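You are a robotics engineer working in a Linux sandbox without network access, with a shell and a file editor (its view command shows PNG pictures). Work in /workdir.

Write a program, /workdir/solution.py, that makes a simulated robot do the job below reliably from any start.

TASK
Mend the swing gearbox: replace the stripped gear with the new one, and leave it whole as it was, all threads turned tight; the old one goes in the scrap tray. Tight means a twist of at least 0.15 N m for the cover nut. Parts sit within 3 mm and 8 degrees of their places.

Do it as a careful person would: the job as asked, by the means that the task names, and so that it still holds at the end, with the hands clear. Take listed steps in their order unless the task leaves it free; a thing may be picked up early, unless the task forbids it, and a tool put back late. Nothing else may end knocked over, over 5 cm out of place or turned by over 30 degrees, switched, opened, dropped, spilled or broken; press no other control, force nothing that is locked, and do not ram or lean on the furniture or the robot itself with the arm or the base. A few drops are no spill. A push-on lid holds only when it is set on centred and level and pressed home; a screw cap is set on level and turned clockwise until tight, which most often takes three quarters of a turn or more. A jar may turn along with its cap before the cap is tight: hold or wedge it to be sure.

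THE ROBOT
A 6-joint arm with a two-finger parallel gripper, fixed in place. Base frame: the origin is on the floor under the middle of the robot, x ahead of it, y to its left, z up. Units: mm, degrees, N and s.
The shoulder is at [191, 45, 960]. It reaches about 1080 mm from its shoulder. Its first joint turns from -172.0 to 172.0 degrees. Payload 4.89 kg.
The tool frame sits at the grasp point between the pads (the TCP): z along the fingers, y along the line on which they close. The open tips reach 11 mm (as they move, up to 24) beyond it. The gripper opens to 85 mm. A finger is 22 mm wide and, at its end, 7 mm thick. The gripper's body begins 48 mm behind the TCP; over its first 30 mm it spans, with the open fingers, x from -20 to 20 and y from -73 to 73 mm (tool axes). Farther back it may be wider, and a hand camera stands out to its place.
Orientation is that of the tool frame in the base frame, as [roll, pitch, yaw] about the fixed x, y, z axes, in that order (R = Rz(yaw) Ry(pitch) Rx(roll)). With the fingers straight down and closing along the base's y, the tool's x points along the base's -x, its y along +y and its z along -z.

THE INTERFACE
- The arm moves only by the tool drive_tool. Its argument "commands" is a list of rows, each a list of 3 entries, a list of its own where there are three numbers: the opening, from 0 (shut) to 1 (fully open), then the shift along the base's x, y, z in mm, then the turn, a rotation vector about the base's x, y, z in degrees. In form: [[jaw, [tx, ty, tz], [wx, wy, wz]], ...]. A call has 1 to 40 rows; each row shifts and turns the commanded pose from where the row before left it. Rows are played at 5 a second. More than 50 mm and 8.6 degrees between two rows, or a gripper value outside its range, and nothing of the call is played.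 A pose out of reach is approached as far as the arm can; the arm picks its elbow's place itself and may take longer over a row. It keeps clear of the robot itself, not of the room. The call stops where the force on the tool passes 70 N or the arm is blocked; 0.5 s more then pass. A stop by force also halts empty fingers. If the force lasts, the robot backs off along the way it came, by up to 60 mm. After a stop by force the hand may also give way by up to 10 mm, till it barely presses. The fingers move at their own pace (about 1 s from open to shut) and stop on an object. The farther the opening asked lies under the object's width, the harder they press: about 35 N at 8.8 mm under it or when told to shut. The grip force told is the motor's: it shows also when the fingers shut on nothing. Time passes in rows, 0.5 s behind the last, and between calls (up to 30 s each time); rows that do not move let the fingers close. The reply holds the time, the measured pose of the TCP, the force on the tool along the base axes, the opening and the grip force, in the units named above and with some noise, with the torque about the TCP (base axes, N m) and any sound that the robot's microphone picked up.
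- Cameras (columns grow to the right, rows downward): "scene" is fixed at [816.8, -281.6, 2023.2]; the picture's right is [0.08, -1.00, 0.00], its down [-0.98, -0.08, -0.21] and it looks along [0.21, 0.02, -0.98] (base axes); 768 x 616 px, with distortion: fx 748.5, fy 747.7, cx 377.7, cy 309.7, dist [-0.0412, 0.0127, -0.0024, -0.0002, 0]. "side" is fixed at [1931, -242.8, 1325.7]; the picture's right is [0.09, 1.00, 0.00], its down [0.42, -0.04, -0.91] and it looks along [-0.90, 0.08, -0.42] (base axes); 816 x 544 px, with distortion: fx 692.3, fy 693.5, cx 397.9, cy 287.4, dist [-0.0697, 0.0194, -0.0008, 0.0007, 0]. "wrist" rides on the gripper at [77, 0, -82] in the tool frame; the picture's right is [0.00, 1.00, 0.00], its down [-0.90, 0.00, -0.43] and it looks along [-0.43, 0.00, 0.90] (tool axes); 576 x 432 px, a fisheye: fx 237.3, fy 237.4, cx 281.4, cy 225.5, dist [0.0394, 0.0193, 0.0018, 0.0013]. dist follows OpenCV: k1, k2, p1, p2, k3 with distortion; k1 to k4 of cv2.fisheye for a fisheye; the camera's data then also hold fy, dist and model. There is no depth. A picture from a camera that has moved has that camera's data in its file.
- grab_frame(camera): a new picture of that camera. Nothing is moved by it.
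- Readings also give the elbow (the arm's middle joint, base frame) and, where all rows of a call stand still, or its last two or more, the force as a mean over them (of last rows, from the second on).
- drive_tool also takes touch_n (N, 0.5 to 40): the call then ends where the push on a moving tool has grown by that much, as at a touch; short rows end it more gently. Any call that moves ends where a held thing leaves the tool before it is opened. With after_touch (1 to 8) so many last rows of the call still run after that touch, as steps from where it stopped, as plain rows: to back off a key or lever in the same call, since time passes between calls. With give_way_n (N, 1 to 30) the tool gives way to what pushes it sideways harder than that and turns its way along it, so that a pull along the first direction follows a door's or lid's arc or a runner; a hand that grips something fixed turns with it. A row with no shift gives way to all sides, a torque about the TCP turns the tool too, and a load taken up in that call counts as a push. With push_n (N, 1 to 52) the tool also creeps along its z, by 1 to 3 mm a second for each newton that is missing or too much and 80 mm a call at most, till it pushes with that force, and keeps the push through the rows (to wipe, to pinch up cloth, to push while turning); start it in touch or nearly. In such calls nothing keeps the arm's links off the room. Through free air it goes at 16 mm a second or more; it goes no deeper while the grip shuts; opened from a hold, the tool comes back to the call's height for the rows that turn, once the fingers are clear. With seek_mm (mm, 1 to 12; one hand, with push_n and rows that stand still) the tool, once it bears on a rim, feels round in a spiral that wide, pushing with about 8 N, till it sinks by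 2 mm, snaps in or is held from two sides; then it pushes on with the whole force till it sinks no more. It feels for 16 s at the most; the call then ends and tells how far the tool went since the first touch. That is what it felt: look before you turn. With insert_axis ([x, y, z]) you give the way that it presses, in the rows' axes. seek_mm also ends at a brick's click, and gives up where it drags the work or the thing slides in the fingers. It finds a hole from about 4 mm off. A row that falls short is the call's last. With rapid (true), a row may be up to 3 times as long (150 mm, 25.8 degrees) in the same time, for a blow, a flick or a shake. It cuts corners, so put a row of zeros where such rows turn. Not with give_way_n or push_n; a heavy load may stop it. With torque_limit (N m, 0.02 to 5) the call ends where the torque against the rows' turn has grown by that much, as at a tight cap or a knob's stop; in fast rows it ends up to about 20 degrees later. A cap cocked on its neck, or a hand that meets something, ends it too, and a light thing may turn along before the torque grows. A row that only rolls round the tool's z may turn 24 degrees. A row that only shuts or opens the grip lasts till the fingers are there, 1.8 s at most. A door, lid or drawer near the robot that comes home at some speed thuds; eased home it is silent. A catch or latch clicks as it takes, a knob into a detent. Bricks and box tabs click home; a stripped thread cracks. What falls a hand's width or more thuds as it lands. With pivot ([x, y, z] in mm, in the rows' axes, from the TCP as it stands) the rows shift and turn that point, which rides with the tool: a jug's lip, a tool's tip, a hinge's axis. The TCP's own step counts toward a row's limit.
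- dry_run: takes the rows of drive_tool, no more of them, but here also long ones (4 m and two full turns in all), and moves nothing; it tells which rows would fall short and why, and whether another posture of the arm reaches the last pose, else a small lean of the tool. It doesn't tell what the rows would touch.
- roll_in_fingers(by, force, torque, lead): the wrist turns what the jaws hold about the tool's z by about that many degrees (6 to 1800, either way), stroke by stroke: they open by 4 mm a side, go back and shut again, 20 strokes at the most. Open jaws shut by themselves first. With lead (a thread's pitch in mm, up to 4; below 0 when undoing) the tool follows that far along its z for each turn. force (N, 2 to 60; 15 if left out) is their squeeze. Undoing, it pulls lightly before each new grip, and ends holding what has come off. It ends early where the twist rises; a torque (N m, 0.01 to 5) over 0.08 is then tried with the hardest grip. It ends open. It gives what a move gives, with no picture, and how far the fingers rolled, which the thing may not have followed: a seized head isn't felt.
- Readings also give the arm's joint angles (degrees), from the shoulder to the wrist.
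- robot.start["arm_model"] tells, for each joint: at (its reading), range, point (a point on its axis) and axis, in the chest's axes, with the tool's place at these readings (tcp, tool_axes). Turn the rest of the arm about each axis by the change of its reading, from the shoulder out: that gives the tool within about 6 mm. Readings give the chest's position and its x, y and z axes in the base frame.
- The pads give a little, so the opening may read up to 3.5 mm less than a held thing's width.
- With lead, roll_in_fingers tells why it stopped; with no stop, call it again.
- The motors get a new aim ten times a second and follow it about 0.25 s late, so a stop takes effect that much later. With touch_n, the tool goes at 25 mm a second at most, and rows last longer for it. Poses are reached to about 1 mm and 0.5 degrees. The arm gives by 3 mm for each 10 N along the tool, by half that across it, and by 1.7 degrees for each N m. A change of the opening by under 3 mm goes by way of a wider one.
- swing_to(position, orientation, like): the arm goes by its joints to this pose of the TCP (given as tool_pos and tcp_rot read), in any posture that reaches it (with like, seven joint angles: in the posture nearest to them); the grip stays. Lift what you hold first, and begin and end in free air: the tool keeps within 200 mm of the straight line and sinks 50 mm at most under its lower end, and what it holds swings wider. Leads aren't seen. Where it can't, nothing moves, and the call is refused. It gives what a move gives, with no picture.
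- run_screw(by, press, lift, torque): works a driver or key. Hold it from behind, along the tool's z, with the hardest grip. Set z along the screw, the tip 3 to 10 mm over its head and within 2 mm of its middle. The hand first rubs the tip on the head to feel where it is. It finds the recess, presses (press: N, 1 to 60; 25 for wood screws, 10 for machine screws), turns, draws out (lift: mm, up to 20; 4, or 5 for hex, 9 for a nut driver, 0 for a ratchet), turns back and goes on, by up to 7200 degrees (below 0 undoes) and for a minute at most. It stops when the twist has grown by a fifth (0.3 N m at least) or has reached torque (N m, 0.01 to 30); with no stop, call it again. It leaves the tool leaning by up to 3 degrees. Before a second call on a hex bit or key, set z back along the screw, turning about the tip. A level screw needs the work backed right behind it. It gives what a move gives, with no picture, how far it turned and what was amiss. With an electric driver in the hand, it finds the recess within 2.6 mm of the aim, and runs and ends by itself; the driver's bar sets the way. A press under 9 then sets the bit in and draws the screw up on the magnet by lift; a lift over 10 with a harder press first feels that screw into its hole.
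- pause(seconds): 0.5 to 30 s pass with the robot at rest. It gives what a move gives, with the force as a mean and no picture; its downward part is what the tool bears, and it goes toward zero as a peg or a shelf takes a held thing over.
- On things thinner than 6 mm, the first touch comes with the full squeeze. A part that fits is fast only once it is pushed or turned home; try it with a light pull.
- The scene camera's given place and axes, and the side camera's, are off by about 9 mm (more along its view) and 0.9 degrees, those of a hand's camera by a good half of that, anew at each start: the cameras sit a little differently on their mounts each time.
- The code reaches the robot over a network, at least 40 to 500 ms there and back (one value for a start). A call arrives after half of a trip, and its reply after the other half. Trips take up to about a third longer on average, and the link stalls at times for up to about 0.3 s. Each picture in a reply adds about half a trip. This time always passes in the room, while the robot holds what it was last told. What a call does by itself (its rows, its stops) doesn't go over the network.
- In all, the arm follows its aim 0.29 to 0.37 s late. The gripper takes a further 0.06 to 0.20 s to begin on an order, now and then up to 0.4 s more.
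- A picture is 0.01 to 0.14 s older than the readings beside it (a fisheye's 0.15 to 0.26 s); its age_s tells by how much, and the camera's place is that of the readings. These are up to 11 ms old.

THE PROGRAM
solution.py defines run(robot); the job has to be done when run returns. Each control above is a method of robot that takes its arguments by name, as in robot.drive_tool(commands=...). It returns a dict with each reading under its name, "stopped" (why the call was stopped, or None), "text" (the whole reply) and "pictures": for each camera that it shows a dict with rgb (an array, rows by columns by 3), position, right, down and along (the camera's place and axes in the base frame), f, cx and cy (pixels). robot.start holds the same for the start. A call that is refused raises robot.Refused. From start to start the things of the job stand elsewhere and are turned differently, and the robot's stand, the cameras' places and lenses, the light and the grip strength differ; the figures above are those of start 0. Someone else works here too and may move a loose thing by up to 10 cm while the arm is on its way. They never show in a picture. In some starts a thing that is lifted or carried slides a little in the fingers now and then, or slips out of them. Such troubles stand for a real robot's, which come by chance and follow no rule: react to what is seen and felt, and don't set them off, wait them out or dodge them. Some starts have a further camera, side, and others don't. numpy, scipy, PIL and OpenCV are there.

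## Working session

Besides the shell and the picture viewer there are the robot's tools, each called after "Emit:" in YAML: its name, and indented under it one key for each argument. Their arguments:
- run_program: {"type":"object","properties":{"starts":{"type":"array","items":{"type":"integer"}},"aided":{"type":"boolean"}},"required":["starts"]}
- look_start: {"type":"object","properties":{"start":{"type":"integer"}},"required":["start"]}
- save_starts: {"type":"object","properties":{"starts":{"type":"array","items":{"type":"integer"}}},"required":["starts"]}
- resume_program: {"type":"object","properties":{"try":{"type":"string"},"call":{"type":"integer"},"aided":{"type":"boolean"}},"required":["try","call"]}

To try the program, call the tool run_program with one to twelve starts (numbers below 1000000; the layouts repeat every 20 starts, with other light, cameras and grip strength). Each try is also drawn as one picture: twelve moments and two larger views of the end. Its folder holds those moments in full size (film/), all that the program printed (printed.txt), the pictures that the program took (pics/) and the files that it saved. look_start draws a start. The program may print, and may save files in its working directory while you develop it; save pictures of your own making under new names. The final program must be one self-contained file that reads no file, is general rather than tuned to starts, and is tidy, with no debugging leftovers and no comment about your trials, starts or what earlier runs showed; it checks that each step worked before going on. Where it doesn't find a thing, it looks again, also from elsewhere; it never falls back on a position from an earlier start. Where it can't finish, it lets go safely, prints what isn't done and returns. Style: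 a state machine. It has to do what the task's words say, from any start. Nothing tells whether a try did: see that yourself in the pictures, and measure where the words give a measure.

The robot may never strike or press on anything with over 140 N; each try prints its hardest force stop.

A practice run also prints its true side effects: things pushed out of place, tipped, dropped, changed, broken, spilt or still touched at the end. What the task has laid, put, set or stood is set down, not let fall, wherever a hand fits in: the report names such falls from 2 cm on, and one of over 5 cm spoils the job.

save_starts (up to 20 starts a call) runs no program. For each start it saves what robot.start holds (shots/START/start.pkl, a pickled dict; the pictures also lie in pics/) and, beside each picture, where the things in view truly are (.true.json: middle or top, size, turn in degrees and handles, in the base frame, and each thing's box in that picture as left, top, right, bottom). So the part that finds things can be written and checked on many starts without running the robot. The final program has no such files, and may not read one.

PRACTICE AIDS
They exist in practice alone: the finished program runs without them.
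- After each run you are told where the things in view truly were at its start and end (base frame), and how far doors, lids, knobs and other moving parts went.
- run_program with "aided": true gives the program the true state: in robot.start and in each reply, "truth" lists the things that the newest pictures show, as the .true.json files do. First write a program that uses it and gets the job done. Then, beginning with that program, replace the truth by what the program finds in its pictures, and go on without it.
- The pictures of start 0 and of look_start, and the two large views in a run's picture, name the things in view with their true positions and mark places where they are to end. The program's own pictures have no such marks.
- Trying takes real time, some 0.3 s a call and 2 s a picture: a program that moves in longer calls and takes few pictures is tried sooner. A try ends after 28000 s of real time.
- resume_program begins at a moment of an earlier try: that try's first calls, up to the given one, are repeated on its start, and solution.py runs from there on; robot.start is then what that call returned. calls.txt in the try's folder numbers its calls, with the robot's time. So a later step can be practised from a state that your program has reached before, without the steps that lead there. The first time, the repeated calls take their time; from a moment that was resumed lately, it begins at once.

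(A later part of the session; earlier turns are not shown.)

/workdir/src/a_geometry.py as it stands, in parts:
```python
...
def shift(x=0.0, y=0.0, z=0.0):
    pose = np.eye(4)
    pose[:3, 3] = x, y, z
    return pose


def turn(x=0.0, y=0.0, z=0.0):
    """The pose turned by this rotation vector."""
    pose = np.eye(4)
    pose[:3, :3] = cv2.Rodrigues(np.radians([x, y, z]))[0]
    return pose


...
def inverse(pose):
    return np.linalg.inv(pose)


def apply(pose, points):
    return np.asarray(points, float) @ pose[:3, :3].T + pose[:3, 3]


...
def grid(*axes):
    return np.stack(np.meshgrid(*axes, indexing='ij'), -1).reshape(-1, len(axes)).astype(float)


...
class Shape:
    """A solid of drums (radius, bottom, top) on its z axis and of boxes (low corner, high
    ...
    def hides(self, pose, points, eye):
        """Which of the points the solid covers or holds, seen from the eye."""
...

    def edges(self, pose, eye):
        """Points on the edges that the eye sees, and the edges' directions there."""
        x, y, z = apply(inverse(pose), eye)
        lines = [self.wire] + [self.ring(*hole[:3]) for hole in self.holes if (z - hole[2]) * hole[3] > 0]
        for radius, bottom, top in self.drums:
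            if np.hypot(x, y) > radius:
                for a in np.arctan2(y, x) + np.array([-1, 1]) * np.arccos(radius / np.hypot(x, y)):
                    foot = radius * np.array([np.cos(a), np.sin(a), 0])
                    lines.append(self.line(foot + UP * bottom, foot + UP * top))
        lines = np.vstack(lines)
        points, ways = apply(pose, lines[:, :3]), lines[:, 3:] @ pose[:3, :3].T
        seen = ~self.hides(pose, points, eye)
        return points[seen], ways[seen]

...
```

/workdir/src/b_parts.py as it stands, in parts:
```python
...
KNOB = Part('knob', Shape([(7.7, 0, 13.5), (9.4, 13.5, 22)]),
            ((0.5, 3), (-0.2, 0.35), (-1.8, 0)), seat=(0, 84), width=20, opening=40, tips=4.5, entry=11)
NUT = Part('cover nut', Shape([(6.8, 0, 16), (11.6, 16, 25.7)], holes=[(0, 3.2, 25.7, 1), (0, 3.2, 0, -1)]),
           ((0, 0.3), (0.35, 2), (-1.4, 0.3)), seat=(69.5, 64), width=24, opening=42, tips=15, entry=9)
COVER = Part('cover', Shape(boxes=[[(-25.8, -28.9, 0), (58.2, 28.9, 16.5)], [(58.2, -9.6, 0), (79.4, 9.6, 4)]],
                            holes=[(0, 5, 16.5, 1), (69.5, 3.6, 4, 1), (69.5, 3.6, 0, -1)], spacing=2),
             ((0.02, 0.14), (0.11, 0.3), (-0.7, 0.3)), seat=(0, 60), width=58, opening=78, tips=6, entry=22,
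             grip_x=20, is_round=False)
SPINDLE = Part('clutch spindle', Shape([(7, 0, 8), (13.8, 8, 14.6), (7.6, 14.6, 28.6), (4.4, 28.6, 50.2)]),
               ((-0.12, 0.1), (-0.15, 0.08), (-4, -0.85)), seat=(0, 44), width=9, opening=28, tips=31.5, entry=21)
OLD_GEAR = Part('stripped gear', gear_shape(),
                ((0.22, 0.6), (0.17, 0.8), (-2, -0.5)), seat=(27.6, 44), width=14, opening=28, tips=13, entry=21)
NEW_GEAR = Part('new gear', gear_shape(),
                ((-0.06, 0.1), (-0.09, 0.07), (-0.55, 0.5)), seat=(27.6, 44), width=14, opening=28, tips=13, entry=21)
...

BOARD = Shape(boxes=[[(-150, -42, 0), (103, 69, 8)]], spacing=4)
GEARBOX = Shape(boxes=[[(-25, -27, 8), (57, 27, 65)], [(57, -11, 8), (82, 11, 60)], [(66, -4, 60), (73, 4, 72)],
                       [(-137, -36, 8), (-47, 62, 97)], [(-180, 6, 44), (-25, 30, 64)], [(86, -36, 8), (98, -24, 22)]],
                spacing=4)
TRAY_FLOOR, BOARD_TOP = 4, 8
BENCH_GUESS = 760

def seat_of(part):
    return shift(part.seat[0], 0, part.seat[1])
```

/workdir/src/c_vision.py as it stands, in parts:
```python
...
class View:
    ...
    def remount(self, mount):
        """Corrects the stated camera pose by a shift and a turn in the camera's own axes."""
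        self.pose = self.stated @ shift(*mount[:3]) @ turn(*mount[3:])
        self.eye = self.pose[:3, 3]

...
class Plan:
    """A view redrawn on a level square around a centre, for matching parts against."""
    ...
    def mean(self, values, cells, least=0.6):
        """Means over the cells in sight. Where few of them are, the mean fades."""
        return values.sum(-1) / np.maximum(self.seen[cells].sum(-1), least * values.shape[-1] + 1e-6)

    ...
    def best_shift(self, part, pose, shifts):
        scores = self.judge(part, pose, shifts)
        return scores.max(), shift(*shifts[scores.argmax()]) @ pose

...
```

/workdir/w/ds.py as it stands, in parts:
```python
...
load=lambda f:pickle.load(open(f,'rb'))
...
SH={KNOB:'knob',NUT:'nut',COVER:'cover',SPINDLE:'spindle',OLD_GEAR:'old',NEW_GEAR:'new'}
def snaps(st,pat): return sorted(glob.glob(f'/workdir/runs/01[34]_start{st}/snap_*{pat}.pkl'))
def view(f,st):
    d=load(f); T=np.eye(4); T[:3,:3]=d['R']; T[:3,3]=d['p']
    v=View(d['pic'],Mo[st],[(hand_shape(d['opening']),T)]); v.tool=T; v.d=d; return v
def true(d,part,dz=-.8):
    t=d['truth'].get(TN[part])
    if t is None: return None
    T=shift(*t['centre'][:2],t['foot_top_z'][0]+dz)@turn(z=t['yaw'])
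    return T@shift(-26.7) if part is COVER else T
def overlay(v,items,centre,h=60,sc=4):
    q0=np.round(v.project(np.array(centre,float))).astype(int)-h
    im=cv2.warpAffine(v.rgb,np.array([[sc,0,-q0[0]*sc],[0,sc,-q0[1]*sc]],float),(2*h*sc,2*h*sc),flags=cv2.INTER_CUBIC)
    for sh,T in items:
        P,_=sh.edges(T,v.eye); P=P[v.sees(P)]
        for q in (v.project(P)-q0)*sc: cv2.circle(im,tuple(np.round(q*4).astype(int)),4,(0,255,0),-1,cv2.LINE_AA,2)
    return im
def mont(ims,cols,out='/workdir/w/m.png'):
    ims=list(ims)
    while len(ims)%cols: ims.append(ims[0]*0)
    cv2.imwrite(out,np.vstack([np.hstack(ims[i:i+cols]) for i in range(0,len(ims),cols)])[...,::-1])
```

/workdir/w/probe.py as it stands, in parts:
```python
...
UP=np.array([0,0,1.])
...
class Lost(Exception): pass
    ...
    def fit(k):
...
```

View /workdir/start0/pics/000_scene.png

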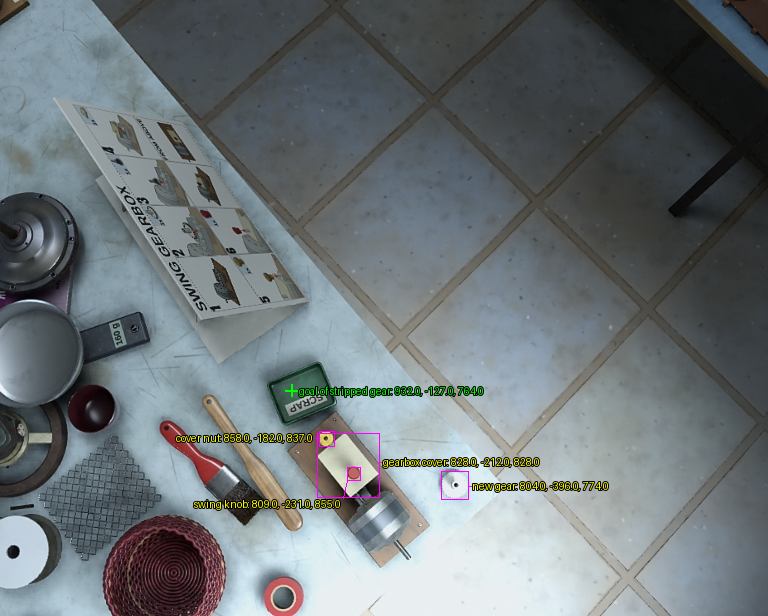

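```bash
cd /workdir; ls runs | head -80; ls runs/013_start0 | head -100; cat w/t5.py; cat w/t6.py; cat w/t1.py; cat w/t2.py
```

```text
002_start0
003_start0
004_start0
005_start0
006_start0
007_start0
008_start0
009_start0
010_start0
011_start0
012_start0
012_start10
012_start11
012_start13
012_start17
012_start18
012_start3
012_start9
013_start0
013_start1
013_start2
013_start3
014_start10
014_start11
014_start12
014_start13
014_start14
014_start15
014_start4
014_start5
014_start6
014_start7
014_start8
014_start9
015_start13
015_start2
015_start7
015_start9
calls.txt
film
film.png
log.txt
pics
printed.txt
snap_001_cal.pkl
snap_002_cal.pkl
snap_003_cal.pkl
snap_004_cal.pkl
snap_005_cal.pkl
snap_006_cal.pkl
snap_007_cal.pkl
snap_008_cal.pkl
snap_009_knob_over.pkl
snap_010_knob_grip.pkl
snap_011_knob_lifted.pkl
snap_012_knob_lowered.pkl
snap_013_knob_parked.pkl
snap_014_nut_over.pkl
snap_015_nut_grip.pkl
snap_016_nut_off.pkl
snap_017_nut_lifted.pkl
snap_018_nut_lowered.pkl
snap_019_nut_parked.pkl
snap_020_cover_over.pkl
snap_021_cover_grip.pkl
snap_022_cover_lifted.pkl
snap_023_cover_lowered.pkl
snap_024_cover_parked.pkl
snap_025_spindle_over.pkl
snap_026_spindle_grip.pkl
snap_027_spindle_lifted.pkl
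snap_028_spindle_lowered.pkl
snap_029_spindle_parked.pkl
snap_030_old_over.pkl
snap_031_old_grip.pkl
snap_032_old_lifted.pkl
snap_033_old_carried.pkl
snap_034_old_lowered.pkl
snap_035_old_parked.pkl
snap_036_empty.pkl
snap_037_new_over.pkl
snap_038_new_near.pkl
snap_039_new_over.pkl
snap_040_new_near.pkl
snap_041_new_grip.pkl
snap_042_new_lifted.pkl
snap_043_new_carried.pkl
snap_044_new_above.pkl
snap_045_new_in.pkl
snap_046_new_fitted.pkl
snap_047_spindle_over.pkl
snap_048_spindle_near.pkl
snap_049_spindle_grip.pkl
snap_050_spindle_lifted.pkl
snap_051_spindle_carried.pkl
snap_052_spindle_above.pkl
snap_053_spindle_in.pkl
snap_054_spindle_fitted.pkl
snap_055_cover_over.pkl
snap_056_cover_near.pkl
snap_057_cover_grip.pkl
snap_058_cover_lifted.pkl
snap_059_cover_carried.pkl
snap_060_cover_above.pkl
snap_061_cover_in.pkl
snap_062_cover_fitted.pkl
snap_063_nut_over.pkl
snap_064_nut_near.pkl
snap_065_nut_grip.pkl
snap_066_nut_lifted.pkl
snap_067_nut_carried.pkl
snap_068_nut_above.pkl
snap_069_nut_in.pkl
snap_070_nut_fitted.pkl
snap_071_knob_over.pkl
snap_072_knob_near.pkl
snap_073_knob_grip.pkl
snap_074_knob_lifted.pkl
snap_075_knob_carried.pkl
snap_076_knob_above.pkl
snap_077_knob_in.pkl
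snap_078_knob_pushed.pkl
snap_079_knob_fitted.pkl
snap_080_end.pkl
solution.py
from ds import *
out={}
for st in range(16):
    V=[view(f,st) for f in snaps(st,'cal')]; T=true(V[0].d,COVER); T[2,3]=760
    for v in V: v.remount(np.zeros(6))
    t=time.time(); s0,g=spot_gearbox(V[0],T[:3,3]+[20,-10,0],200,1.5); m=calibrate(V,g[:3,3]+[0,0,5]); t1=time.time()-t
    for v in V: v.remount(m)
    s,P=measure_gearbox(V,g); out[st]=(m,P)
    K=np.mean([true(V[0].d,p)[:3,3]-T[:3,0]*p.seat[0] for p in (KNOB,NUT,COVER)],0); K[2]=760
    print(st,round(s0,2),m-Mo[st],round(s,2),(P[:3,3]-K)@T[:3,:3],round(wrap(yaw_of(P)-yaw_of(T)),2),round(t1,1),round(time.time()-t,1))
pickle.dump(out,open('fits.pkl','wb'))
from ds import *
F=load('fits.pkl'); ims=[]
for st,n in [(1,'cal'),(11,'cal')]:
    for f in snaps(st,n)[1:7]:
        v=view(f,st); G=F[st][1]; ims.append(overlay(v,[(GEARBOX,G),(BOARD,G)],apply(G,(-25,10,50)),190,1))
for st in (1,5,11,8):
    v=view(snaps(st,'empty')[0],st); G=F[st][1]; ims.append(overlay(v,[(GEARBOX,G),(BOARD,G)],apply(G,(-25,10,50)),190,1))
mont(ims,4)
from ds import *
def frame(st):
    d=load(snaps(st,'cal')[0]); return true(d,COVER)
for part in (NEW_GEAR,TRAY):
    E=[];t0=time.time();n=0
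    for st in range(16):
        Gf=frame(st)
        if part is TRAY: fs=snaps(st,'cal')[:4:3]+snaps(st,'old_carried')
        else: fs=snaps(st,SH[part]+'_over')[-1:]+snaps(st,SH[part]+'_near')[-1:]+(snaps(st,'cal')[:4:3] if part is NEW_GEAR else [])
        for f in fs:
            v=view(f,st); T=true(v.d,part)
            if T[2,3]>770: continue
            if 'old_carried' in f: v.blinds.append((OLD_GEAR.shape,true(v.d,OLD_GEAR)))
            pl=Plan(v,T[:3,3]+[7,-11,10],170); n+=1
            att=[shift(z=759.2)] if part.is_round else [shift(z=759.2)@turn(z=a) for a in range(0,360 if part is COVER else 180,8)]
            c=[fit(pl,part,g,(5,5,0,0,0,0 if part.is_round else 8)) for g in pl.search(part,att,8)]
            ok=[x for x in c if apart(x[1],T)<4]; bad=[x[0] for x in c if apart(x[1],T)>=4]
            if not ok: print('  missed',f[14:],pl.judge(part,T),bad); continue
            s,P=max(ok,key=lambda x:x[0]); e=Gf[:3,:3].T@(P-T)[:3,3]
            E.append((s,max(bad+[0]),e[0],e[1],0 if part.is_round else (yaw_of(P)-yaw_of(T)+90)%180-90))
            if s-max(bad+[0])<.2 or s<.55: print('  close',f[14:],round(s,2),np.array(bad))
    E=np.array(E); print(part.name,n,'time',round((time.time()-t0)/n,2),'score',np.percentile(E[:,0],[0,10,50]),'false',np.percentile(E[:,1],[50,90,100]),'err',E[:,2:].mean(0),E[:,2:].std(0),abs(E[:,2:]).max(0))
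from ds import *
# in-hand fits
ims=[]
for part in SH:
    E=[]
    for st in range(16):
        for f in snaps(st,SH[part]+'_grip')+snaps(st,SH[part]+'_carried')+snaps(st,SH[part]+'_above')+snaps(st,SH[part]+'_lowered'):
            v=view(f,st); T=true(v.d,part)
            if v.d['opening']<5 or tilt_of(v.tool@turn(x=180))>3: continue
            nom={KNOB:28,NUT:38,COVER:26.5,SPINDLE:56,OLD_GEAR:40,NEW_GEAR:40}[part]+.8
            g=v.tool@shift(part.grip_x,0,nom)@turn(y=180)
            pl=Plan(v,apply(g,part.shape.middle),80)
            s,g2=pl.best_shift(part,g,grid(span(2,1),[0],np.arange(-3,14,.7))@v.tool[:3,:3].T)
            g2=at(g2,g[:3,3]+v.tool[:3,2]*((g2-g)[:3,3]@v.tool[:3,2]))
            s,P=fit(pl,part,g2,(1,.7,4,0,1.5,0 if part.is_round else 1),v.tool)
            e=v.tool[:3,:3].T@(P-T)[:3,3]; E.append((s,*e,tilt_of(P),v.d['truth'][TN[part]]['tilt']))
            if s<.4 or abs(e).max()>2: print('   ',f[14:],round(s,2),e)
            if st==7 and ('above' in f or 'lowered' in f): ims.append(overlay(v,[(part.shape,P)],apply(P,part.shape.middle),48))
    E=np.array(E); print(part.name,len(E),'score',np.percentile(E[:,0],[0,10,50]),'err',E[:,1:].mean(0),E[:,1:].std(0))
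mont(ims,4)
```

```bash
cd /workdir/w; cat > t7.py <<'E'
from ds import *
F=load('fits.pkl'); ims=[]
for st in (0,5):
    G=F[st][1]
    for f in snaps(st,'cal'):
        v=view(f,st); v.remount(F[st][0])
        pl=Plan(v,apply(G,(20,0,0)),300,2)
        im=pl.rgb.copy(); im[~pl.seen]*=.3
        ims.append(im.astype(np.uint8))
mont(ims,4)
E
python t7.py
```

```text
(no output)
```

View /workdir/w/m.png

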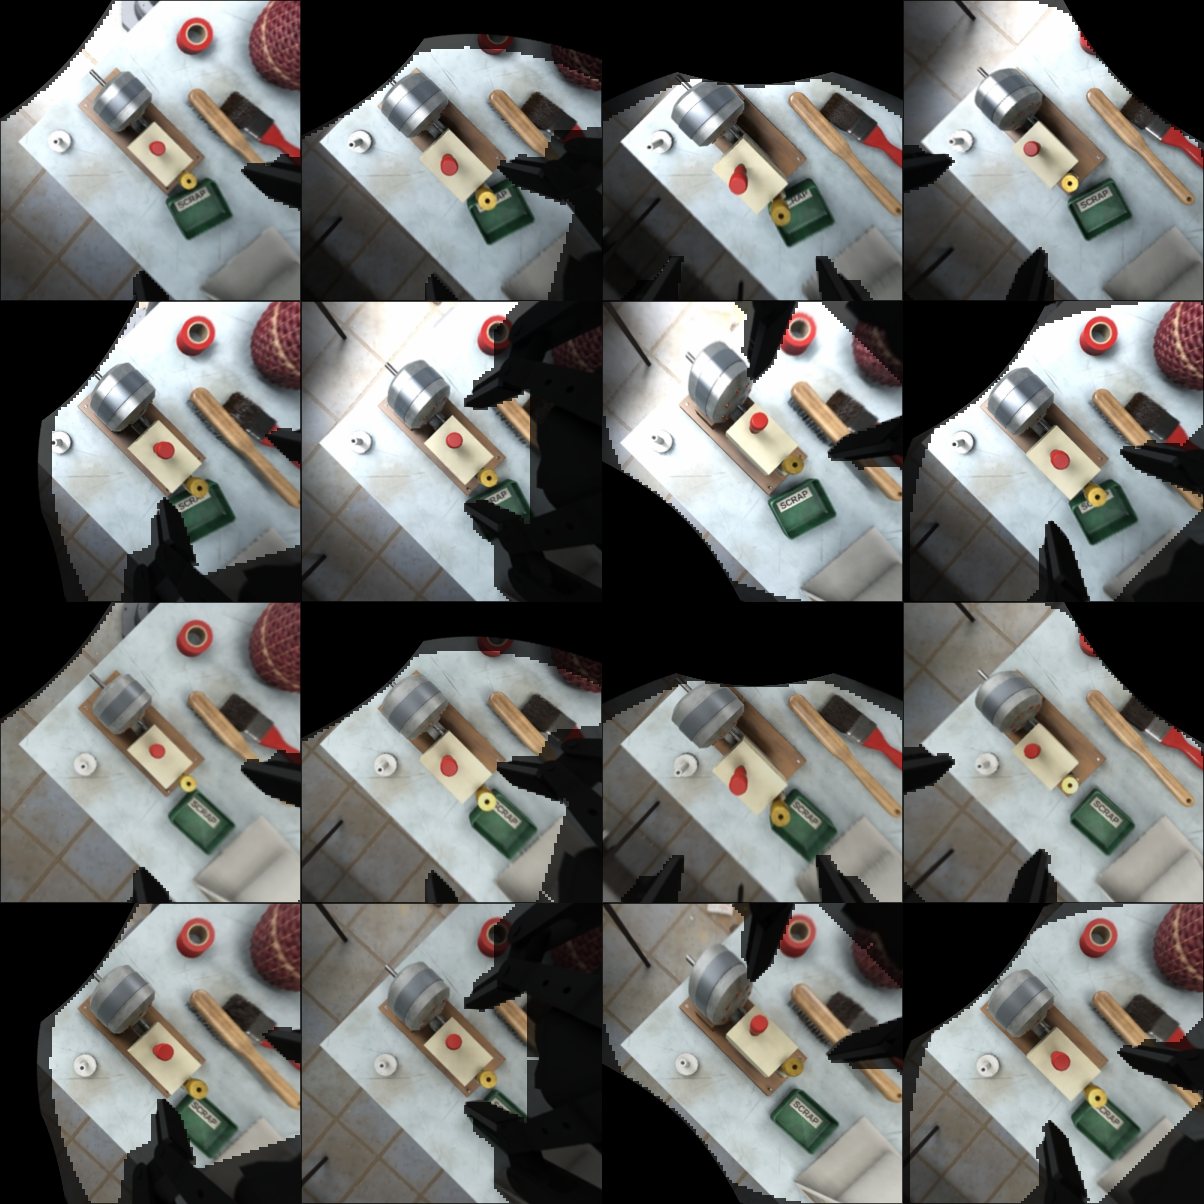

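```bash
cd /workdir/runs; for d in 013_start* 014_start*; do echo "== $d: $(cat $d/printed.txt | cut -c1-160 | tr '\n' '|')"; done; for d in $(grep -l LOST 01[34]_start*/printed.txt | cut -d/ -f1); do echo "=== $d"; grep -v '^      ' $d/log.txt | tail -12 | cut -c1-260; done
```

```text
== 013_start0: new moved (near) [-120.2 -113.1  800. ] [ -94.7 -125.9  800. ] 359.1|done 757.4|
== 013_start1: nut lifted in hand [-0.1 -0.1  2.2] tilt 1 255.1|nut lowered in hand [-0.5  0.2  2.5] tilt 1 261.2|done 685.9|
== 013_start2: spindle lifted in hand [ 2.1 -0.2  1.5] tilt 0 297.7|new moved (near) [  13.4 -103.   800. ] [   0.4 -131.   800. ] 337.1|new carried in hand [1.1 0.4 2.3] tilt 0 350.2|done 669.4|
== 013_start3: nut lifted in hand [-0.   0.4  2.8] tilt 0 244.3|nut lowered in hand [-0.7  0.5  3. ] tilt 1 249.5|done 663.2|
== 014_start10: nut lowered in hand [-0.7 -0.4  2.1] tilt 1 265.4|cover lifted in hand [-0.5 -0.4  4.8] tilt 1 424.9|cover carried in hand [-0.4  0.3  5. ] tilt 1 427.8|cover above in hand [-0.5 -0.5  5.7] tilt 1 429.9|done 684.6|
== 014_start11: nut lifted in hand [ 0.1 -0.1  2.3] tilt 1 263.6|nut lowered in hand [-0.5 -0.3  2. ] tilt 2 269.8|done 734.3|
== 014_start12: done 662.7|
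== 014_start13: cover lowered in hand [-1.3  0.4  2.3] tilt 1 283.1|old carried in hand [5.5 0.4 6.2] tilt 16 330.2|old lowered in hand [5.5 0.3 6.5] tilt 16 333.9|new lifted in hand [ 2.6 -0.2  1.3] tilt 0 357.0|new carried in hand [ 2.1 -0.6  1.8] tilt 0 359.9|new above in hand [2.3 0.5 1.1] tilt 0 362.3|spindle lifted in hand [ 2.2 -1.2 88.9] tilt 0 389.9|LOST spindle lifted 389.9|[-36.1 115.3 785. ] 0 [760.0, 811.0]|
== 014_start14: cover above in hand [-0.9  0.1  2. ] tilt 0 433.5|done 707.0|
== 014_start15: LOST cover parked 293.9|[  32.5 -110.3  771. ] 3 [760.0, 783.0]|
== 014_start4: knob lowered in hand [-0.2 -0.   0.5] tilt 2 43.3|nut lifted in hand [ 0.6 -0.6  2.2] tilt 0 251.8|spindle lowered in hand [ 1.1 -2.  22.9] tilt 0 304.6|LOST spindle lowered 304.6|[-36.8 114.6 785. ] 0 [760.0, 811.0]|
== 014_start5: nut lifted in hand [0.  0.1 1.7] tilt 2 251.6|nut lowered in hand [0.5 0.4 1.2] tilt 2 257.2|cover lifted in hand [-0.5  0.4  2.1] tilt 0 275.8|cover lowered in hand [-0.4 -0.2  2.3] tilt 0 280.4|done 668.9|
== 014_start6: nut lifted in hand [0.2 0.3 2.7] tilt 1 264.9|nut lowered in hand [0.4 0.2 2.7] tilt 1 271.1|done 732.2|
== 014_start7: knob lifted in hand [0.9 0.2 1. ] tilt 2 44.1|knob lowered in hand [1.  0.3 1.1] tilt 2 49.7|nut lifted in hand [-0.1  0.4  2.3] tilt 0 264.3|nut lowered in hand [-0.1  0.5  2.1] tilt 1 270.7|cover carried in hand [0.8 0.2 6.8] tilt 0 455.5|cover above in hand [ 0.7 -0.2  7.5] tilt 0 458.0|nut lifted in hand [1.7 0.1 2.2] tilt 0 501.6|nut carried in hand [2.2 0.1 2.3] tilt 0 505.1|nut above in hand [ 1.6 -0.4  2.2] tilt 0 507.6|knob lifted in hand [-0.9 -0.1  2.5] tilt 0 709.8|knob carried in hand [-1.4 -0.1  2.9] tilt 0 712.9|knob above in hand [-1.3 -0.1  2.4] tilt 0 715.2|done 766.7|
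== 014_start8: done 785.8|
== 014_start9: nut lifted in hand [-0.4 -0.2  3.2] tilt 1 255.7|nut lowered in hand [-0.9 -0.1  3.1] tilt 1 261.3|cover lifted in hand [ 0.8 -0.   2.1] tilt 0 281.9|new lifted in hand [ -0.1   1.3 105. ] tilt 0 361.3|LOST new lifted 361.3|[ -11.3 -111.7  774. ] 0 [760.0, 789.0]|
=== 014_start13
SNAP 46 spindle_near
 t 383.2 p [-34.1 117.6 830.8] h 179.7 F [0.2, -0.3, 0.4] op 29.9 0.0 j -18.7 -63.4 [-18.7 -63.4 200.6] []
down t 384.8 p [-34.1 115.9 815.7] h -179.8 F [0.0, 0.1, 0.1] op 29.9 0.1 j -18.9 -64.1 [-18.9 -64.1 201.5] []
grip t 386.8 p [-34.1 115.9 815.7] h -179.8 F [0.1, -1.2, 0.0] op 8.6 41.1 j -18.9 -64.1 [-18.9 -64.1 201.5] ['mean force: [0.2, -0.05, 0.02]']
SNAP 47 spindle_grip
lift t 389.9 p [-34.1 116.2 904.9] h -179.8 F [-0.5, -1.2, 0.4] op 0.0 31.7 j -18.9 -64.1 [-18.9 -64.1 181.4] ['mean force: [0.02, 0.24, -0.05]', 'stopped in row 8: the held thing left the tool; the commanded pose is now the measured one']
SNAP 48 spindle_lifted
SNAP 49 lost
 t 393.2 p [-35.  115.8 931. ] h -179.8 F [0.3, 0.9, 0.2] op 0.0 31.4 j -19.0 -64.2 [-19.  -64.2 173.4] ['mean force: [-0.16, -0.12, 0.11]']
SNAP 50 lost
 t 395.7 p [ 18.7 -31.2 962.1] h -179.7 F [0.3, 0.9, 0.2] op 85.3 0.1 j -20.0 -65.3 [-20.  -65.3  17.3] ['mean force: [-0.18, 0.04, 0.64]']
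SNAP 51 lost
=== 014_start15
carry t 285.4 p [  25.  -110.5  905.5] h -179.9 F [-0.4, -0.3, 0.4] op 58.2 42.3 j -20.4 -65.5 [-20.4 -65.5   6.5] []
lower t 288.0 p [  25.3 -109.5  803.9] h -179.9 F [-0.1, 0.4, 0.3] op 58.2 41.9 j -20.5 -65.6 [-20.5 -65.6  25.3] ['mean force: [0.23, -0.04, -0.59]']
SNAP 23 cover_lowered
set t 290.7 p [  25.4 -110.4  792.8] h -179.9 F [-0.8, -0.4, 2.0] op 58.2 42.4 j -20.4 -65.5 [-20.4 -65.5  24.1] ["stopped in row 9: the force on the tool changed by as much as was asked; the commanded pose now lies on the row's line, as far along as the tool 
grip t 292.1 p [  25.4 -110.4  792.9] h -179.9 F [0.0, 0.5, -0.8] op 80.2 0.1 j -20.4 -65.5 [-20.4 -65.5  24.1] ['mean force: [0.24, 0.05, 0.07]']
 t 293.9 p [  25.1 -110.4  827.9] h -179.9 F [-0.3, -0.2, -0.1] op 80.2 0.2 j -20.4 -65.5 [-20.4 -65.5  20.2] ['mean force: [-0.24, 0.23, 0.34]']
SNAP 24 cover_parked
SNAP 25 lost
 t 297.2 p [  25.  -110.   929.1] h -179.9 F [0.4, -0.3, -0.3] op 80.2 0.0 j -20.4 -65.5 [-20.4 -65.5   0.4] ['mean force: [-0.29, 0.14, 0.23]']
SNAP 26 lost
 t 299.2 p [ 20.1 -30.1 960.5] h 179.6 F [-0.5, 0.1, -0.4] op 84.9 0.1 j -18.5 -63.1 [-18.5 -63.1  57.8] ['mean force: [-0.1, 0.03, -0.44]']
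SNAP 27 lost
=== 014_start4
SNAP 26 spindle_grip
pull t 298.8 p [  0.9  -0.6 871.7] h -180.0 F [0.4, -0.3, -1.0] op 8.6 31.4 j -25.7 -70.6 [-25.7 -70.7 170.6] []
lift t 300.6 p [  1.5   0.1 903.9] h 179.9 F [0.2, 0.8, -0.5] op 8.6 31.4 j -25.6 -70.6 [-25.6 -70.5 161. ] ['mean force: [-0.02, -0.08, 0.15]']
SNAP 27 spindle_lifted
carry t 302.6 p [-36.2 113.  902.5] h 179.9 F [-0.3, -0.9, 0.4] op 8.6 31.6 j -25.5 -70.4 [-25.5 -70.4 275.8] []
lower t 304.6 p [-35.7 116.5 838.9] h -180.0 F [-0.1, 0.1, 0.7] op 0.1 25.7 j -25.3 -70.3 [-25.3 -70.3 296.1] ['mean force: [0.37, -0.28, -0.96]', 'stopped in row 7: the held thing left the tool; the commanded pose is now the measured one']
SNAP 28 spindle_lowered
SNAP 29 lost
 t 308.1 p [-35.6 114.6 928.8] h 179.9 F [0.3, -0.2, -0.1] op 0.1 25.8 j -25.4 -70.3 [-25.4 -70.3 266.9] ['mean force: [-0.24, 0.05, -0.01]']
SNAP 30 lost
 t 310.5 p [ 17.5 -27.8 959.5] h 179.9 F [0.8, -0.3, 0.2] op 85.5 0.0 j -25.1 -70.1 [-25.1 -70.  113.1] ['mean force: [0.69, -0.24, 0.64]']
SNAP 31 lost
=== 014_start9
SNAP 38 new_near
 t 354.9 p [ -10.  -113.1  811.8] h -180.0 F [-0.3, 0.2, 0.1] op 29.7 0.1 j -32.5 -77.5 [-32.5 -77.5 106.3] []
down t 356.4 p [ -10.  -110.9  799.9] h -180.0 F [-0.6, -0.1, 0.4] op 29.7 0.3 j -32.3 -77.3 [-32.3 -77.3 109.4] []
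grip t 358.1 p [  -9.9 -110.9  799.8] h -180.0 F [-0.5, -0.4, 0.0] op 13.6 41.0 j -32.3 -77.3 [-32.3 -77.3 109.4] ['mean force: [-0.15, 0.08, -0.05]']
SNAP 39 new_grip
lift t 361.3 p [ -10.7 -113.1  905. ] h -180.0 F [-0.4, -0.2, 0.8] op 0.0 33.0 j -32.4 -77.4 [-32.4 -77.4  88. ] ['mean force: [-0.41, -0.07, 0.33]']
SNAP 40 new_lifted
SNAP 41 lost
 t 362.7 p [ -10.7 -113.   904.4] h 180.0 F [0.2, -0.2, 0.0] op 0.0 33.0 j -32.4 -77.4 [-32.4 -77.4  87.8] ['stopped in row 1: the held thing left the tool; the commanded pose is now the measured one']
SNAP 42 lost
 t 364.9 p [ 22.9 -28.2 960.4] h -180.0 F [-0.3, 0.5, 0.6] op 85.1 0.1 j -28.4 -73.4 [-28.4 -73.4 132.5] ['mean force: [-0.52, 0.52, 0.04]']
SNAP 43 lost
```

```bash
cd /workdir/w; python - <<'E'
import re
p='/workdir/src/b_parts.py'; s=open(p).read()
s=s.replace("tips=4.5, entry=11","tips=5, entry=11")
open(p,'w').write(s)
E
cat > t8.py <<'E'
from ds import *
F=load('fits.pkl'); ims=[]
for part in SH:
    E=[]
    for st in range(16):
        G=F[st][1]
        fs=snaps(st,SH[part]+'_fitted')+(snaps(st,SH[part]+'_over')[:1] if part is not NEW_GEAR else [])
        for f in fs:
            v=view(f,st); v.remount(F[st][0]); T=G@seat_of(part)
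            pl=Plan(v,apply(T,part.shape.middle),80)
            s,g=pl.best_shift(part,T,grid([0],[0],np.arange(-3,25,1)))
            s2,P=fit(pl,part,g,(.5,.5,3,0,0,0))
            e=(inverse(T)@P)[:3,3]
            # absent
            f2=snaps(st,SH[part]+'_over')[-1]; order=[KNOB,NUT,COVER,SPINDLE,OLD_GEAR]
            nxt=snaps(st,'empty') if part in (OLD_GEAR,NEW_GEAR) else snaps(st,SH[order[order.index(part)+1]]+'_over')[:1]
            s3=np.nan
            if nxt:
                v2=view(nxt[0],st); v2.remount(F[st][0]); pl2=Plan(v2,apply(T,part.shape.middle),80); s3=pl2.best_shift(part,T,grid([0],[0],np.arange(-3,25,1)))[0]
            E.append((s2,s3,*e))
            if st in(0,5) and f==fs[0]: ims.append(overlay(v,[(part.shape,P)],apply(P,part.shape.middle),48))
            if abs(e).max()>1.5 or s2<.4: print('  ',f[14:],round(s2,2),e)
    E=np.array(E); print(part.name,len(E),'score',np.percentile(E[:,0],[0,10,50]),'absent',np.nanpercentile(E[:,1],[50,90,100]),'err',E[:,2:].mean(0),E[:,2:].std(0))
mont(ims,4)
E
python t8.py; python t1.py
```

```text
knob 28 score [0.96 0.98 1.01] absent [-0.28 -0.09 -0.  ] err [-0.25 -0.03  0.1 ] [0.05 0.14 0.36]
cover nut 28 score [0.65 0.85 0.98] absent [-0.26 -0.22 -0.22] err [ 0.06  0.05 -0.25] [0.05 0.15 0.32]
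cover 28 score [0.85 0.89 0.97] absent [-0.05  0.03  0.03] err [0.   0.1  0.09] [0.22 0.2  0.25]
   013_start2/snap_054_spindle_fitted.pkl 0.49 [-0.18 -0.05 -2.11]
   014_start7/snap_052_spindle_fitted.pkl 0.67 [-0.14  0.01 -1.97]
   014_start8/snap_052_spindle_fitted.pkl 0.52 [-0.26 -0.28 -2.28]
   014_start13/snap_025_spindle_over.pkl 0.64 [ 0.01 -0.1  -1.89]
clutch spindle 27 score [0.49 0.54 0.62] absent [-0.1  -0.05 -0.02] err [-0.07 -0.19 -0.92] [0.1  0.15 0.68]
stripped gear 14 score [0.65 0.67 0.71] absent [-0.25 -0.14 -0.11] err [ 0.02 -0.05  0.53] [0.09 0.1  0.34]
   013_start0/snap_046_new_fitted.pkl 0.92 [-0.24 -0.5   2.21]
   013_start1/snap_044_new_fitted.pkl 1.0 [-0.02 -0.58  1.91]
   013_start3/snap_044_new_fitted.pkl 1.04 [ 0.01 -0.02  2.4 ]
   014_start7/snap_044_new_fitted.pkl 1.03 [-0.45  0.24  2.43]
   014_start10/snap_044_new_fitted.pkl 0.84 [-0.21 -0.26  1.97]
   014_start12/snap_044_new_fitted.pkl 0.99 [-0.24 -0.43  2.7 ]
   014_start13/snap_044_new_fitted.pkl 1.03 [-0.15 -0.31  3.17]
new gear 13 score [0.84 0.9  0.99] absent [0.25 0.33 0.34] err [-0.09 -0.3   1.81] [0.18 0.27 0.72]
  close 013_start0/snap_004_cal.pkl 0.62 [0.53 0.32 0.26 0.27 0.23 0.21 0.21]
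  close 014_start12/snap_004_cal.pkl 0.62 [0.48 0.35 0.32 0.35 0.35 0.23 0.25]
new gear 60 time 1.34 score [0.61 0.7  0.8 ] false [0.39 0.46 0.53] err [ 0.05 -0.1   0.  ] [0.49 0.58 0.  ] [1.14 1.91 0.  ]
  close 013_start1/snap_004_cal.pkl 0.85 [0.7  0.61 0.59 0.59 0.54 0.52]
  close 013_start2/snap_001_cal.pkl 0.72 [0.58 0.51 0.48 0.48 0.4  0.38 0.38]
  close 013_start2/snap_004_cal.pkl 0.83 [0.71 0.61 0.59 0.56 0.51 0.57 0.42]
  close 013_start2/snap_033_old_carried.pkl 0.85 [0.83 0.5  0.5  0.54 0.48 0.41]
  close 014_start5/snap_004_cal.pkl 0.84 [0.7  0.65 0.59 0.52 0.62 0.56]
  close 014_start6/snap_001_cal.pkl 0.9 [0.72 0.51 0.51 0.44]
  close 014_start6/snap_004_cal.pkl 0.87 [0.71 0.61 0.61 0.62 0.57 0.52]
  close 014_start7/snap_033_old_carried.pkl 0.55 [0.87 0.62 0.63 0.46 0.53 0.45 0.4 ]
  close 014_start9/snap_001_cal.pkl 0.73 [0.59 0.5  0.55 0.46 0.32 0.33]
  close 014_start9/snap_004_cal.pkl 0.86 [0.67 0.65 0.7  0.6  0.63 0.55 0.51]
  close 014_start9/snap_033_old_carried.pkl 0.72 [0.64 0.51 0.48 0.63 0.52 0.4 ]
  close 014_start10/snap_001_cal.pkl 0.76 [0.54 0.58 0.63 0.59 0.53 0.6 ]
  close 014_start11/snap_033_old_carried.pkl 0.83 [0.64 0.46 0.59 0.62 0.51 0.51]
  close 014_start12/snap_004_cal.pkl 0.89 [0.66 0.7  0.64 0.74 0.6  0.65]
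  close 014_start13/snap_001_cal.pkl 0.92 [0.74 0.58 0.58 0.57 0.76]
  close 014_start14/snap_004_cal.pkl 0.87 [0.69 0.77 0.6  0.53 0.62 0.53]
  close 014_start14/snap_033_old_carried.pkl 0.78 [0.63 0.46 0.43 0.52 0.37]
  close 014_start15/snap_004_cal.pkl 0.84 [0.66 0.55 0.62 0.66 0.62 0.54]
scrap tray 46 time 2.44 score [0.55 0.77 0.87] false [0.64 0.73 0.87] err [ 0.69  0.11 -0.21] [1.35 0.8  1.26] [3.84 3.23 6.72]
```

```bash
cd /workdir/w; python - <<'E'
p='/workdir/src/a_geometry.py'; s=open(p).read()
s=s.replace('''    def edges(self, pose, eye):''','''    def distance(self, pose, points):
        """How far each point lies outside the solid, below zero within it."""
        points = apply(inverse(pose), points)
        beyond = [np.maximum(low - points, points - high) for low, high in self.boxes]
        beyond += [np.stack([np.hypot(points[..., 0], points[..., 1]) - radius,
                             np.maximum(bottom - points[..., 2], points[..., 2] - top)], -1)
                   for radius, bottom, top in self.drums]
        return np.min([np.linalg.norm(b.clip(0), axis=-1) + b.max(-1).clip(max=0) for b in beyond], axis=0)

    def edges(self, pose, eye):''')
open(p,'w').write(s)
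p='/workdir/src/b_parts.py'; s=open(p).read()
i=s.index('BOARD = '); j=s.index('TRAY_FLOOR,')
s=s[:i]+'''BOARD = Shape(boxes=[[(-150, -42, 0), (103, 69, 8)]], spacing=4)
HOUSING = Shape([(3, 0, 0)][:0], boxes=[[(-25, -27, 8), (57, 27, 65)], [(57, -11, 8), (82, 11, 60)], [(66, -4, 60), (73, 4, 72)],
                       [(86, -36, 8), (98, -24, 22)]], spacing=4)
MOTOR = Shape([(46, 50, 123), (5, 20, 160)], spacing=4)
FIXTURES = [(BOARD, shift()), (HOUSING, shift()), (MOTOR, shift(0, 14, 52) @ turn(y=-90))]
'''.replace("[(3, 0, 0)][:0], ","")+s[j:]
open(p,'w').write(s)
E
cat > t6.py <<'E'
from ds import *
F=load('fits.pkl'); ims=[]
for st,n in [(1,'cal'),(11,'cal')]:
    for f in snaps(st,n)[1:7]:
        v=view(f,st); G=F[st][1]; ims.append(overlay(v,[(s,G@p) for s,p in FIXTURES],apply(G,(-25,10,50)),150,1))
for st in (1,5,11,8):
    v=view(snaps(st,'empty')[0],st); G=F[st][1]; ims.append(overlay(v,[(s,G@p) for s,p in FIXTURES],apply(G,(-25,10,50)),150,1))
mont(ims,4)
E
python t6.py
```

```text
(no output)
```

View /workdir/w/m.png

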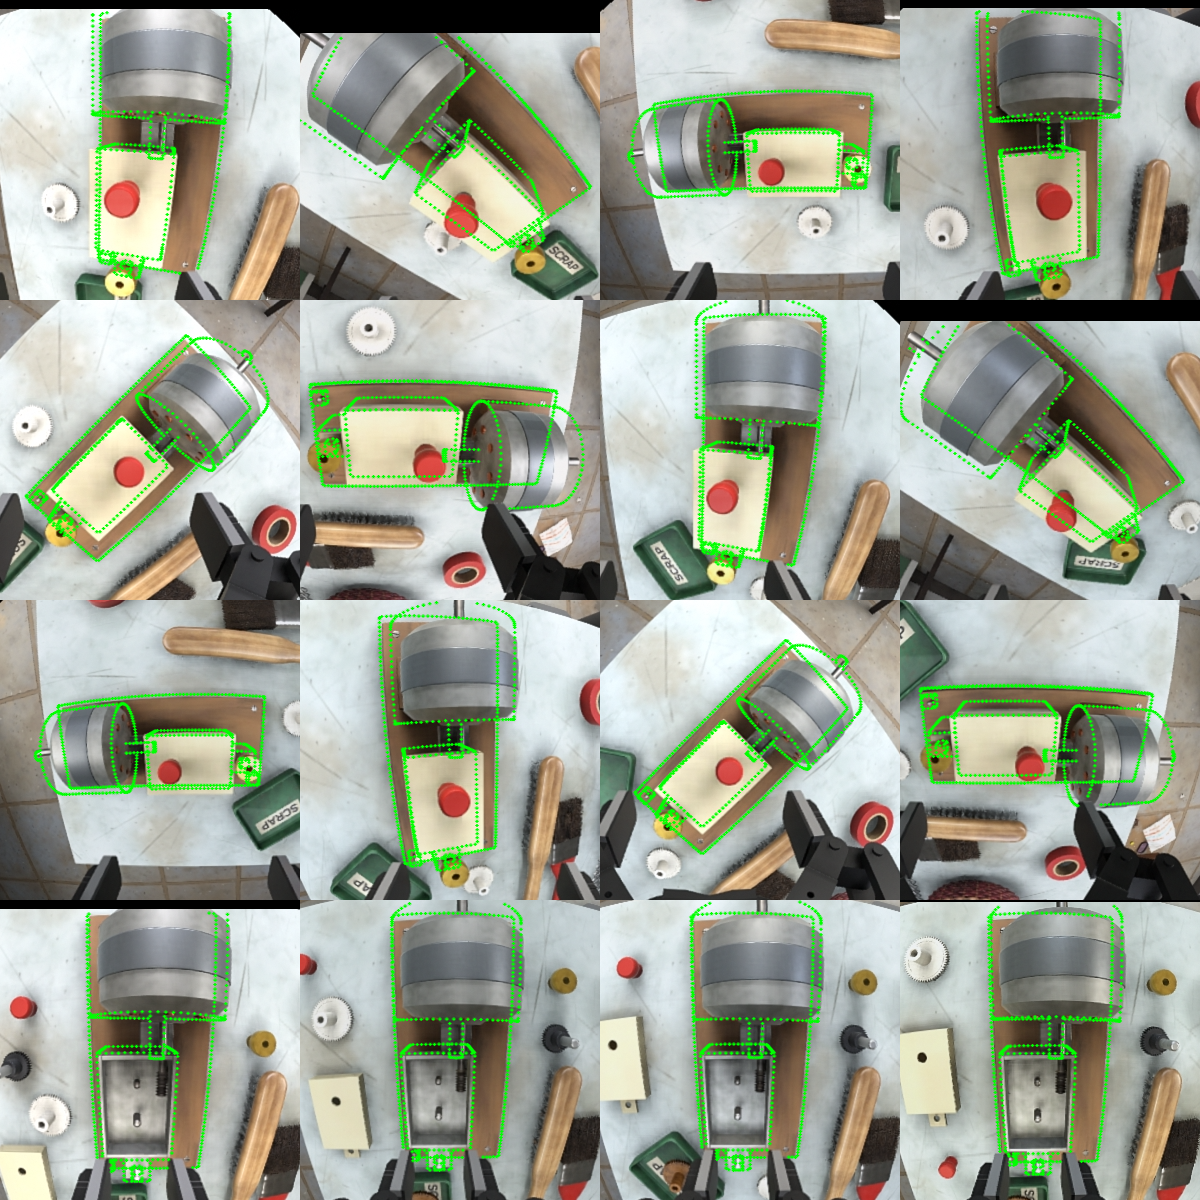

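```bash
cd /workdir/w; cat > ../src/d_bench.py <<'E'


class Bench:
    """A map of the bench around the gearbox: where it is bare, and where clutter or its edge is."""
    HALF, PITCH, CLUTTER_HEIGHT = 330, 3, 45

    def __init__(self, views, gearbox, known):
        self.centre = gearbox[:3, 3]
        votes = sights = 0
        for view in views:
            plan = Plan(view, self.centre, self.HALF, self.PITCH)
            seen = plan.seen.ravel() & (np.linalg.norm(plan.points - view.eye, axis=1) < 1.9 * (view.eye - self.centre)[2])
            for shape, pose in known:
                seen &= ~shape.hides(pose, plan.points + 0.5 * UP, view.eye)
            seen = seen.reshape(plan.seen.shape)
            votes, sights = votes + (self.plain(plan) & seen), sights + seen
        beside = np.min([shape.distance(pose, plan.points) for shape, pose in known], axis=0).reshape(seen.shape) < 12
        bare = (((votes >= 0.7 * sights) & (votes >= 1)) | beside).astype(np.uint8)
        bare = cv2.morphologyEx(bare, cv2.MORPH_OPEN, np.ones((3, 3)))
        _, regions = cv2.connectedComponents(bare, connectivity=4)
        bare = (regions == regions[tuple(np.array(bare.shape) // 2)]).astype(np.uint8)
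        bare = cv2.morphologyEx(bare, cv2.MORPH_CLOSE, np.ones((2, 2)))
        bare[[0, -1]] = bare[:, [0, -1]] = 0
        self.dev = votes, sights, bare
        self.margins = cv2.distanceTransform(bare, cv2.DIST_L2, 5) * self.PITCH

    @staticmethod
    def plain(plan):
        """The cells that show an even, light grey."""
        warm, cool, light = plan.hues.transpose(2, 0, 1)
        rough = cv2.morphologyEx(light, cv2.MORPH_GRADIENT, np.ones((3, 3)))
        return (np.abs(warm) < 0.1) & (np.abs(cool) < 0.1) & (light > -0.6) & (rough < 0.12)

    def margin(self, points):
        """The level distance from each point to the nearest clutter or edge."""
        index = np.rint((points[..., :2] - self.centre[:2] + self.HALF) / self.PITCH).astype(int)
        index = index.clip(0, len(self.margins) - 1)
        return self.margins[index[..., 0], index[..., 1]]

    def distance(self, points):
        return np.hypot(self.margin(points), (points[..., 2] - self.centre[2] - self.CLUTTER_HEIGHT).clip(0))
E
cat > t9.py <<'E'
from ds import *
F=load('fits.pkl'); ims=[]
for st in range(16):
    G=F[st][1]; V=[view(f,st) for f in snaps(st,'cal')]
    for v in V: v.remount(F[st][0])
    known=[(s,G@p) for s,p in FIXTURES]+[(p.shape,G@seat_of(p)) for p in (KNOB,NUT,COVER)]+[(p.shape,true(V[0].d,p)) for p in (NEW_GEAR,TRAY)]
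    t=time.time(); b=Bench(V,G,known); print(st,round(time.time()-t,1),end='; ')
    pl=Plan(V[0],G[:3,3],330,3); im=pl.rgb.copy(); bare=b.dev[2]>0
    im[bare]=im[bare]*.6+np.array([0,100,0])
    ims.append(cv2.resize(im.clip(0,255).astype(np.uint8),(300,300)))
mont(ims,4)
E
python t9.py
```

```text
0 1.7; 1 1.7; 2 1.7; 3 1.5; 4 1.5; 5 1.7; 6 1.7; 7 1.7; 8 1.6; 9 1.7; 10 1.6; 11 1.7; 12 1.8; 13 1.6; 14 1.5; 15 1.5; 
```

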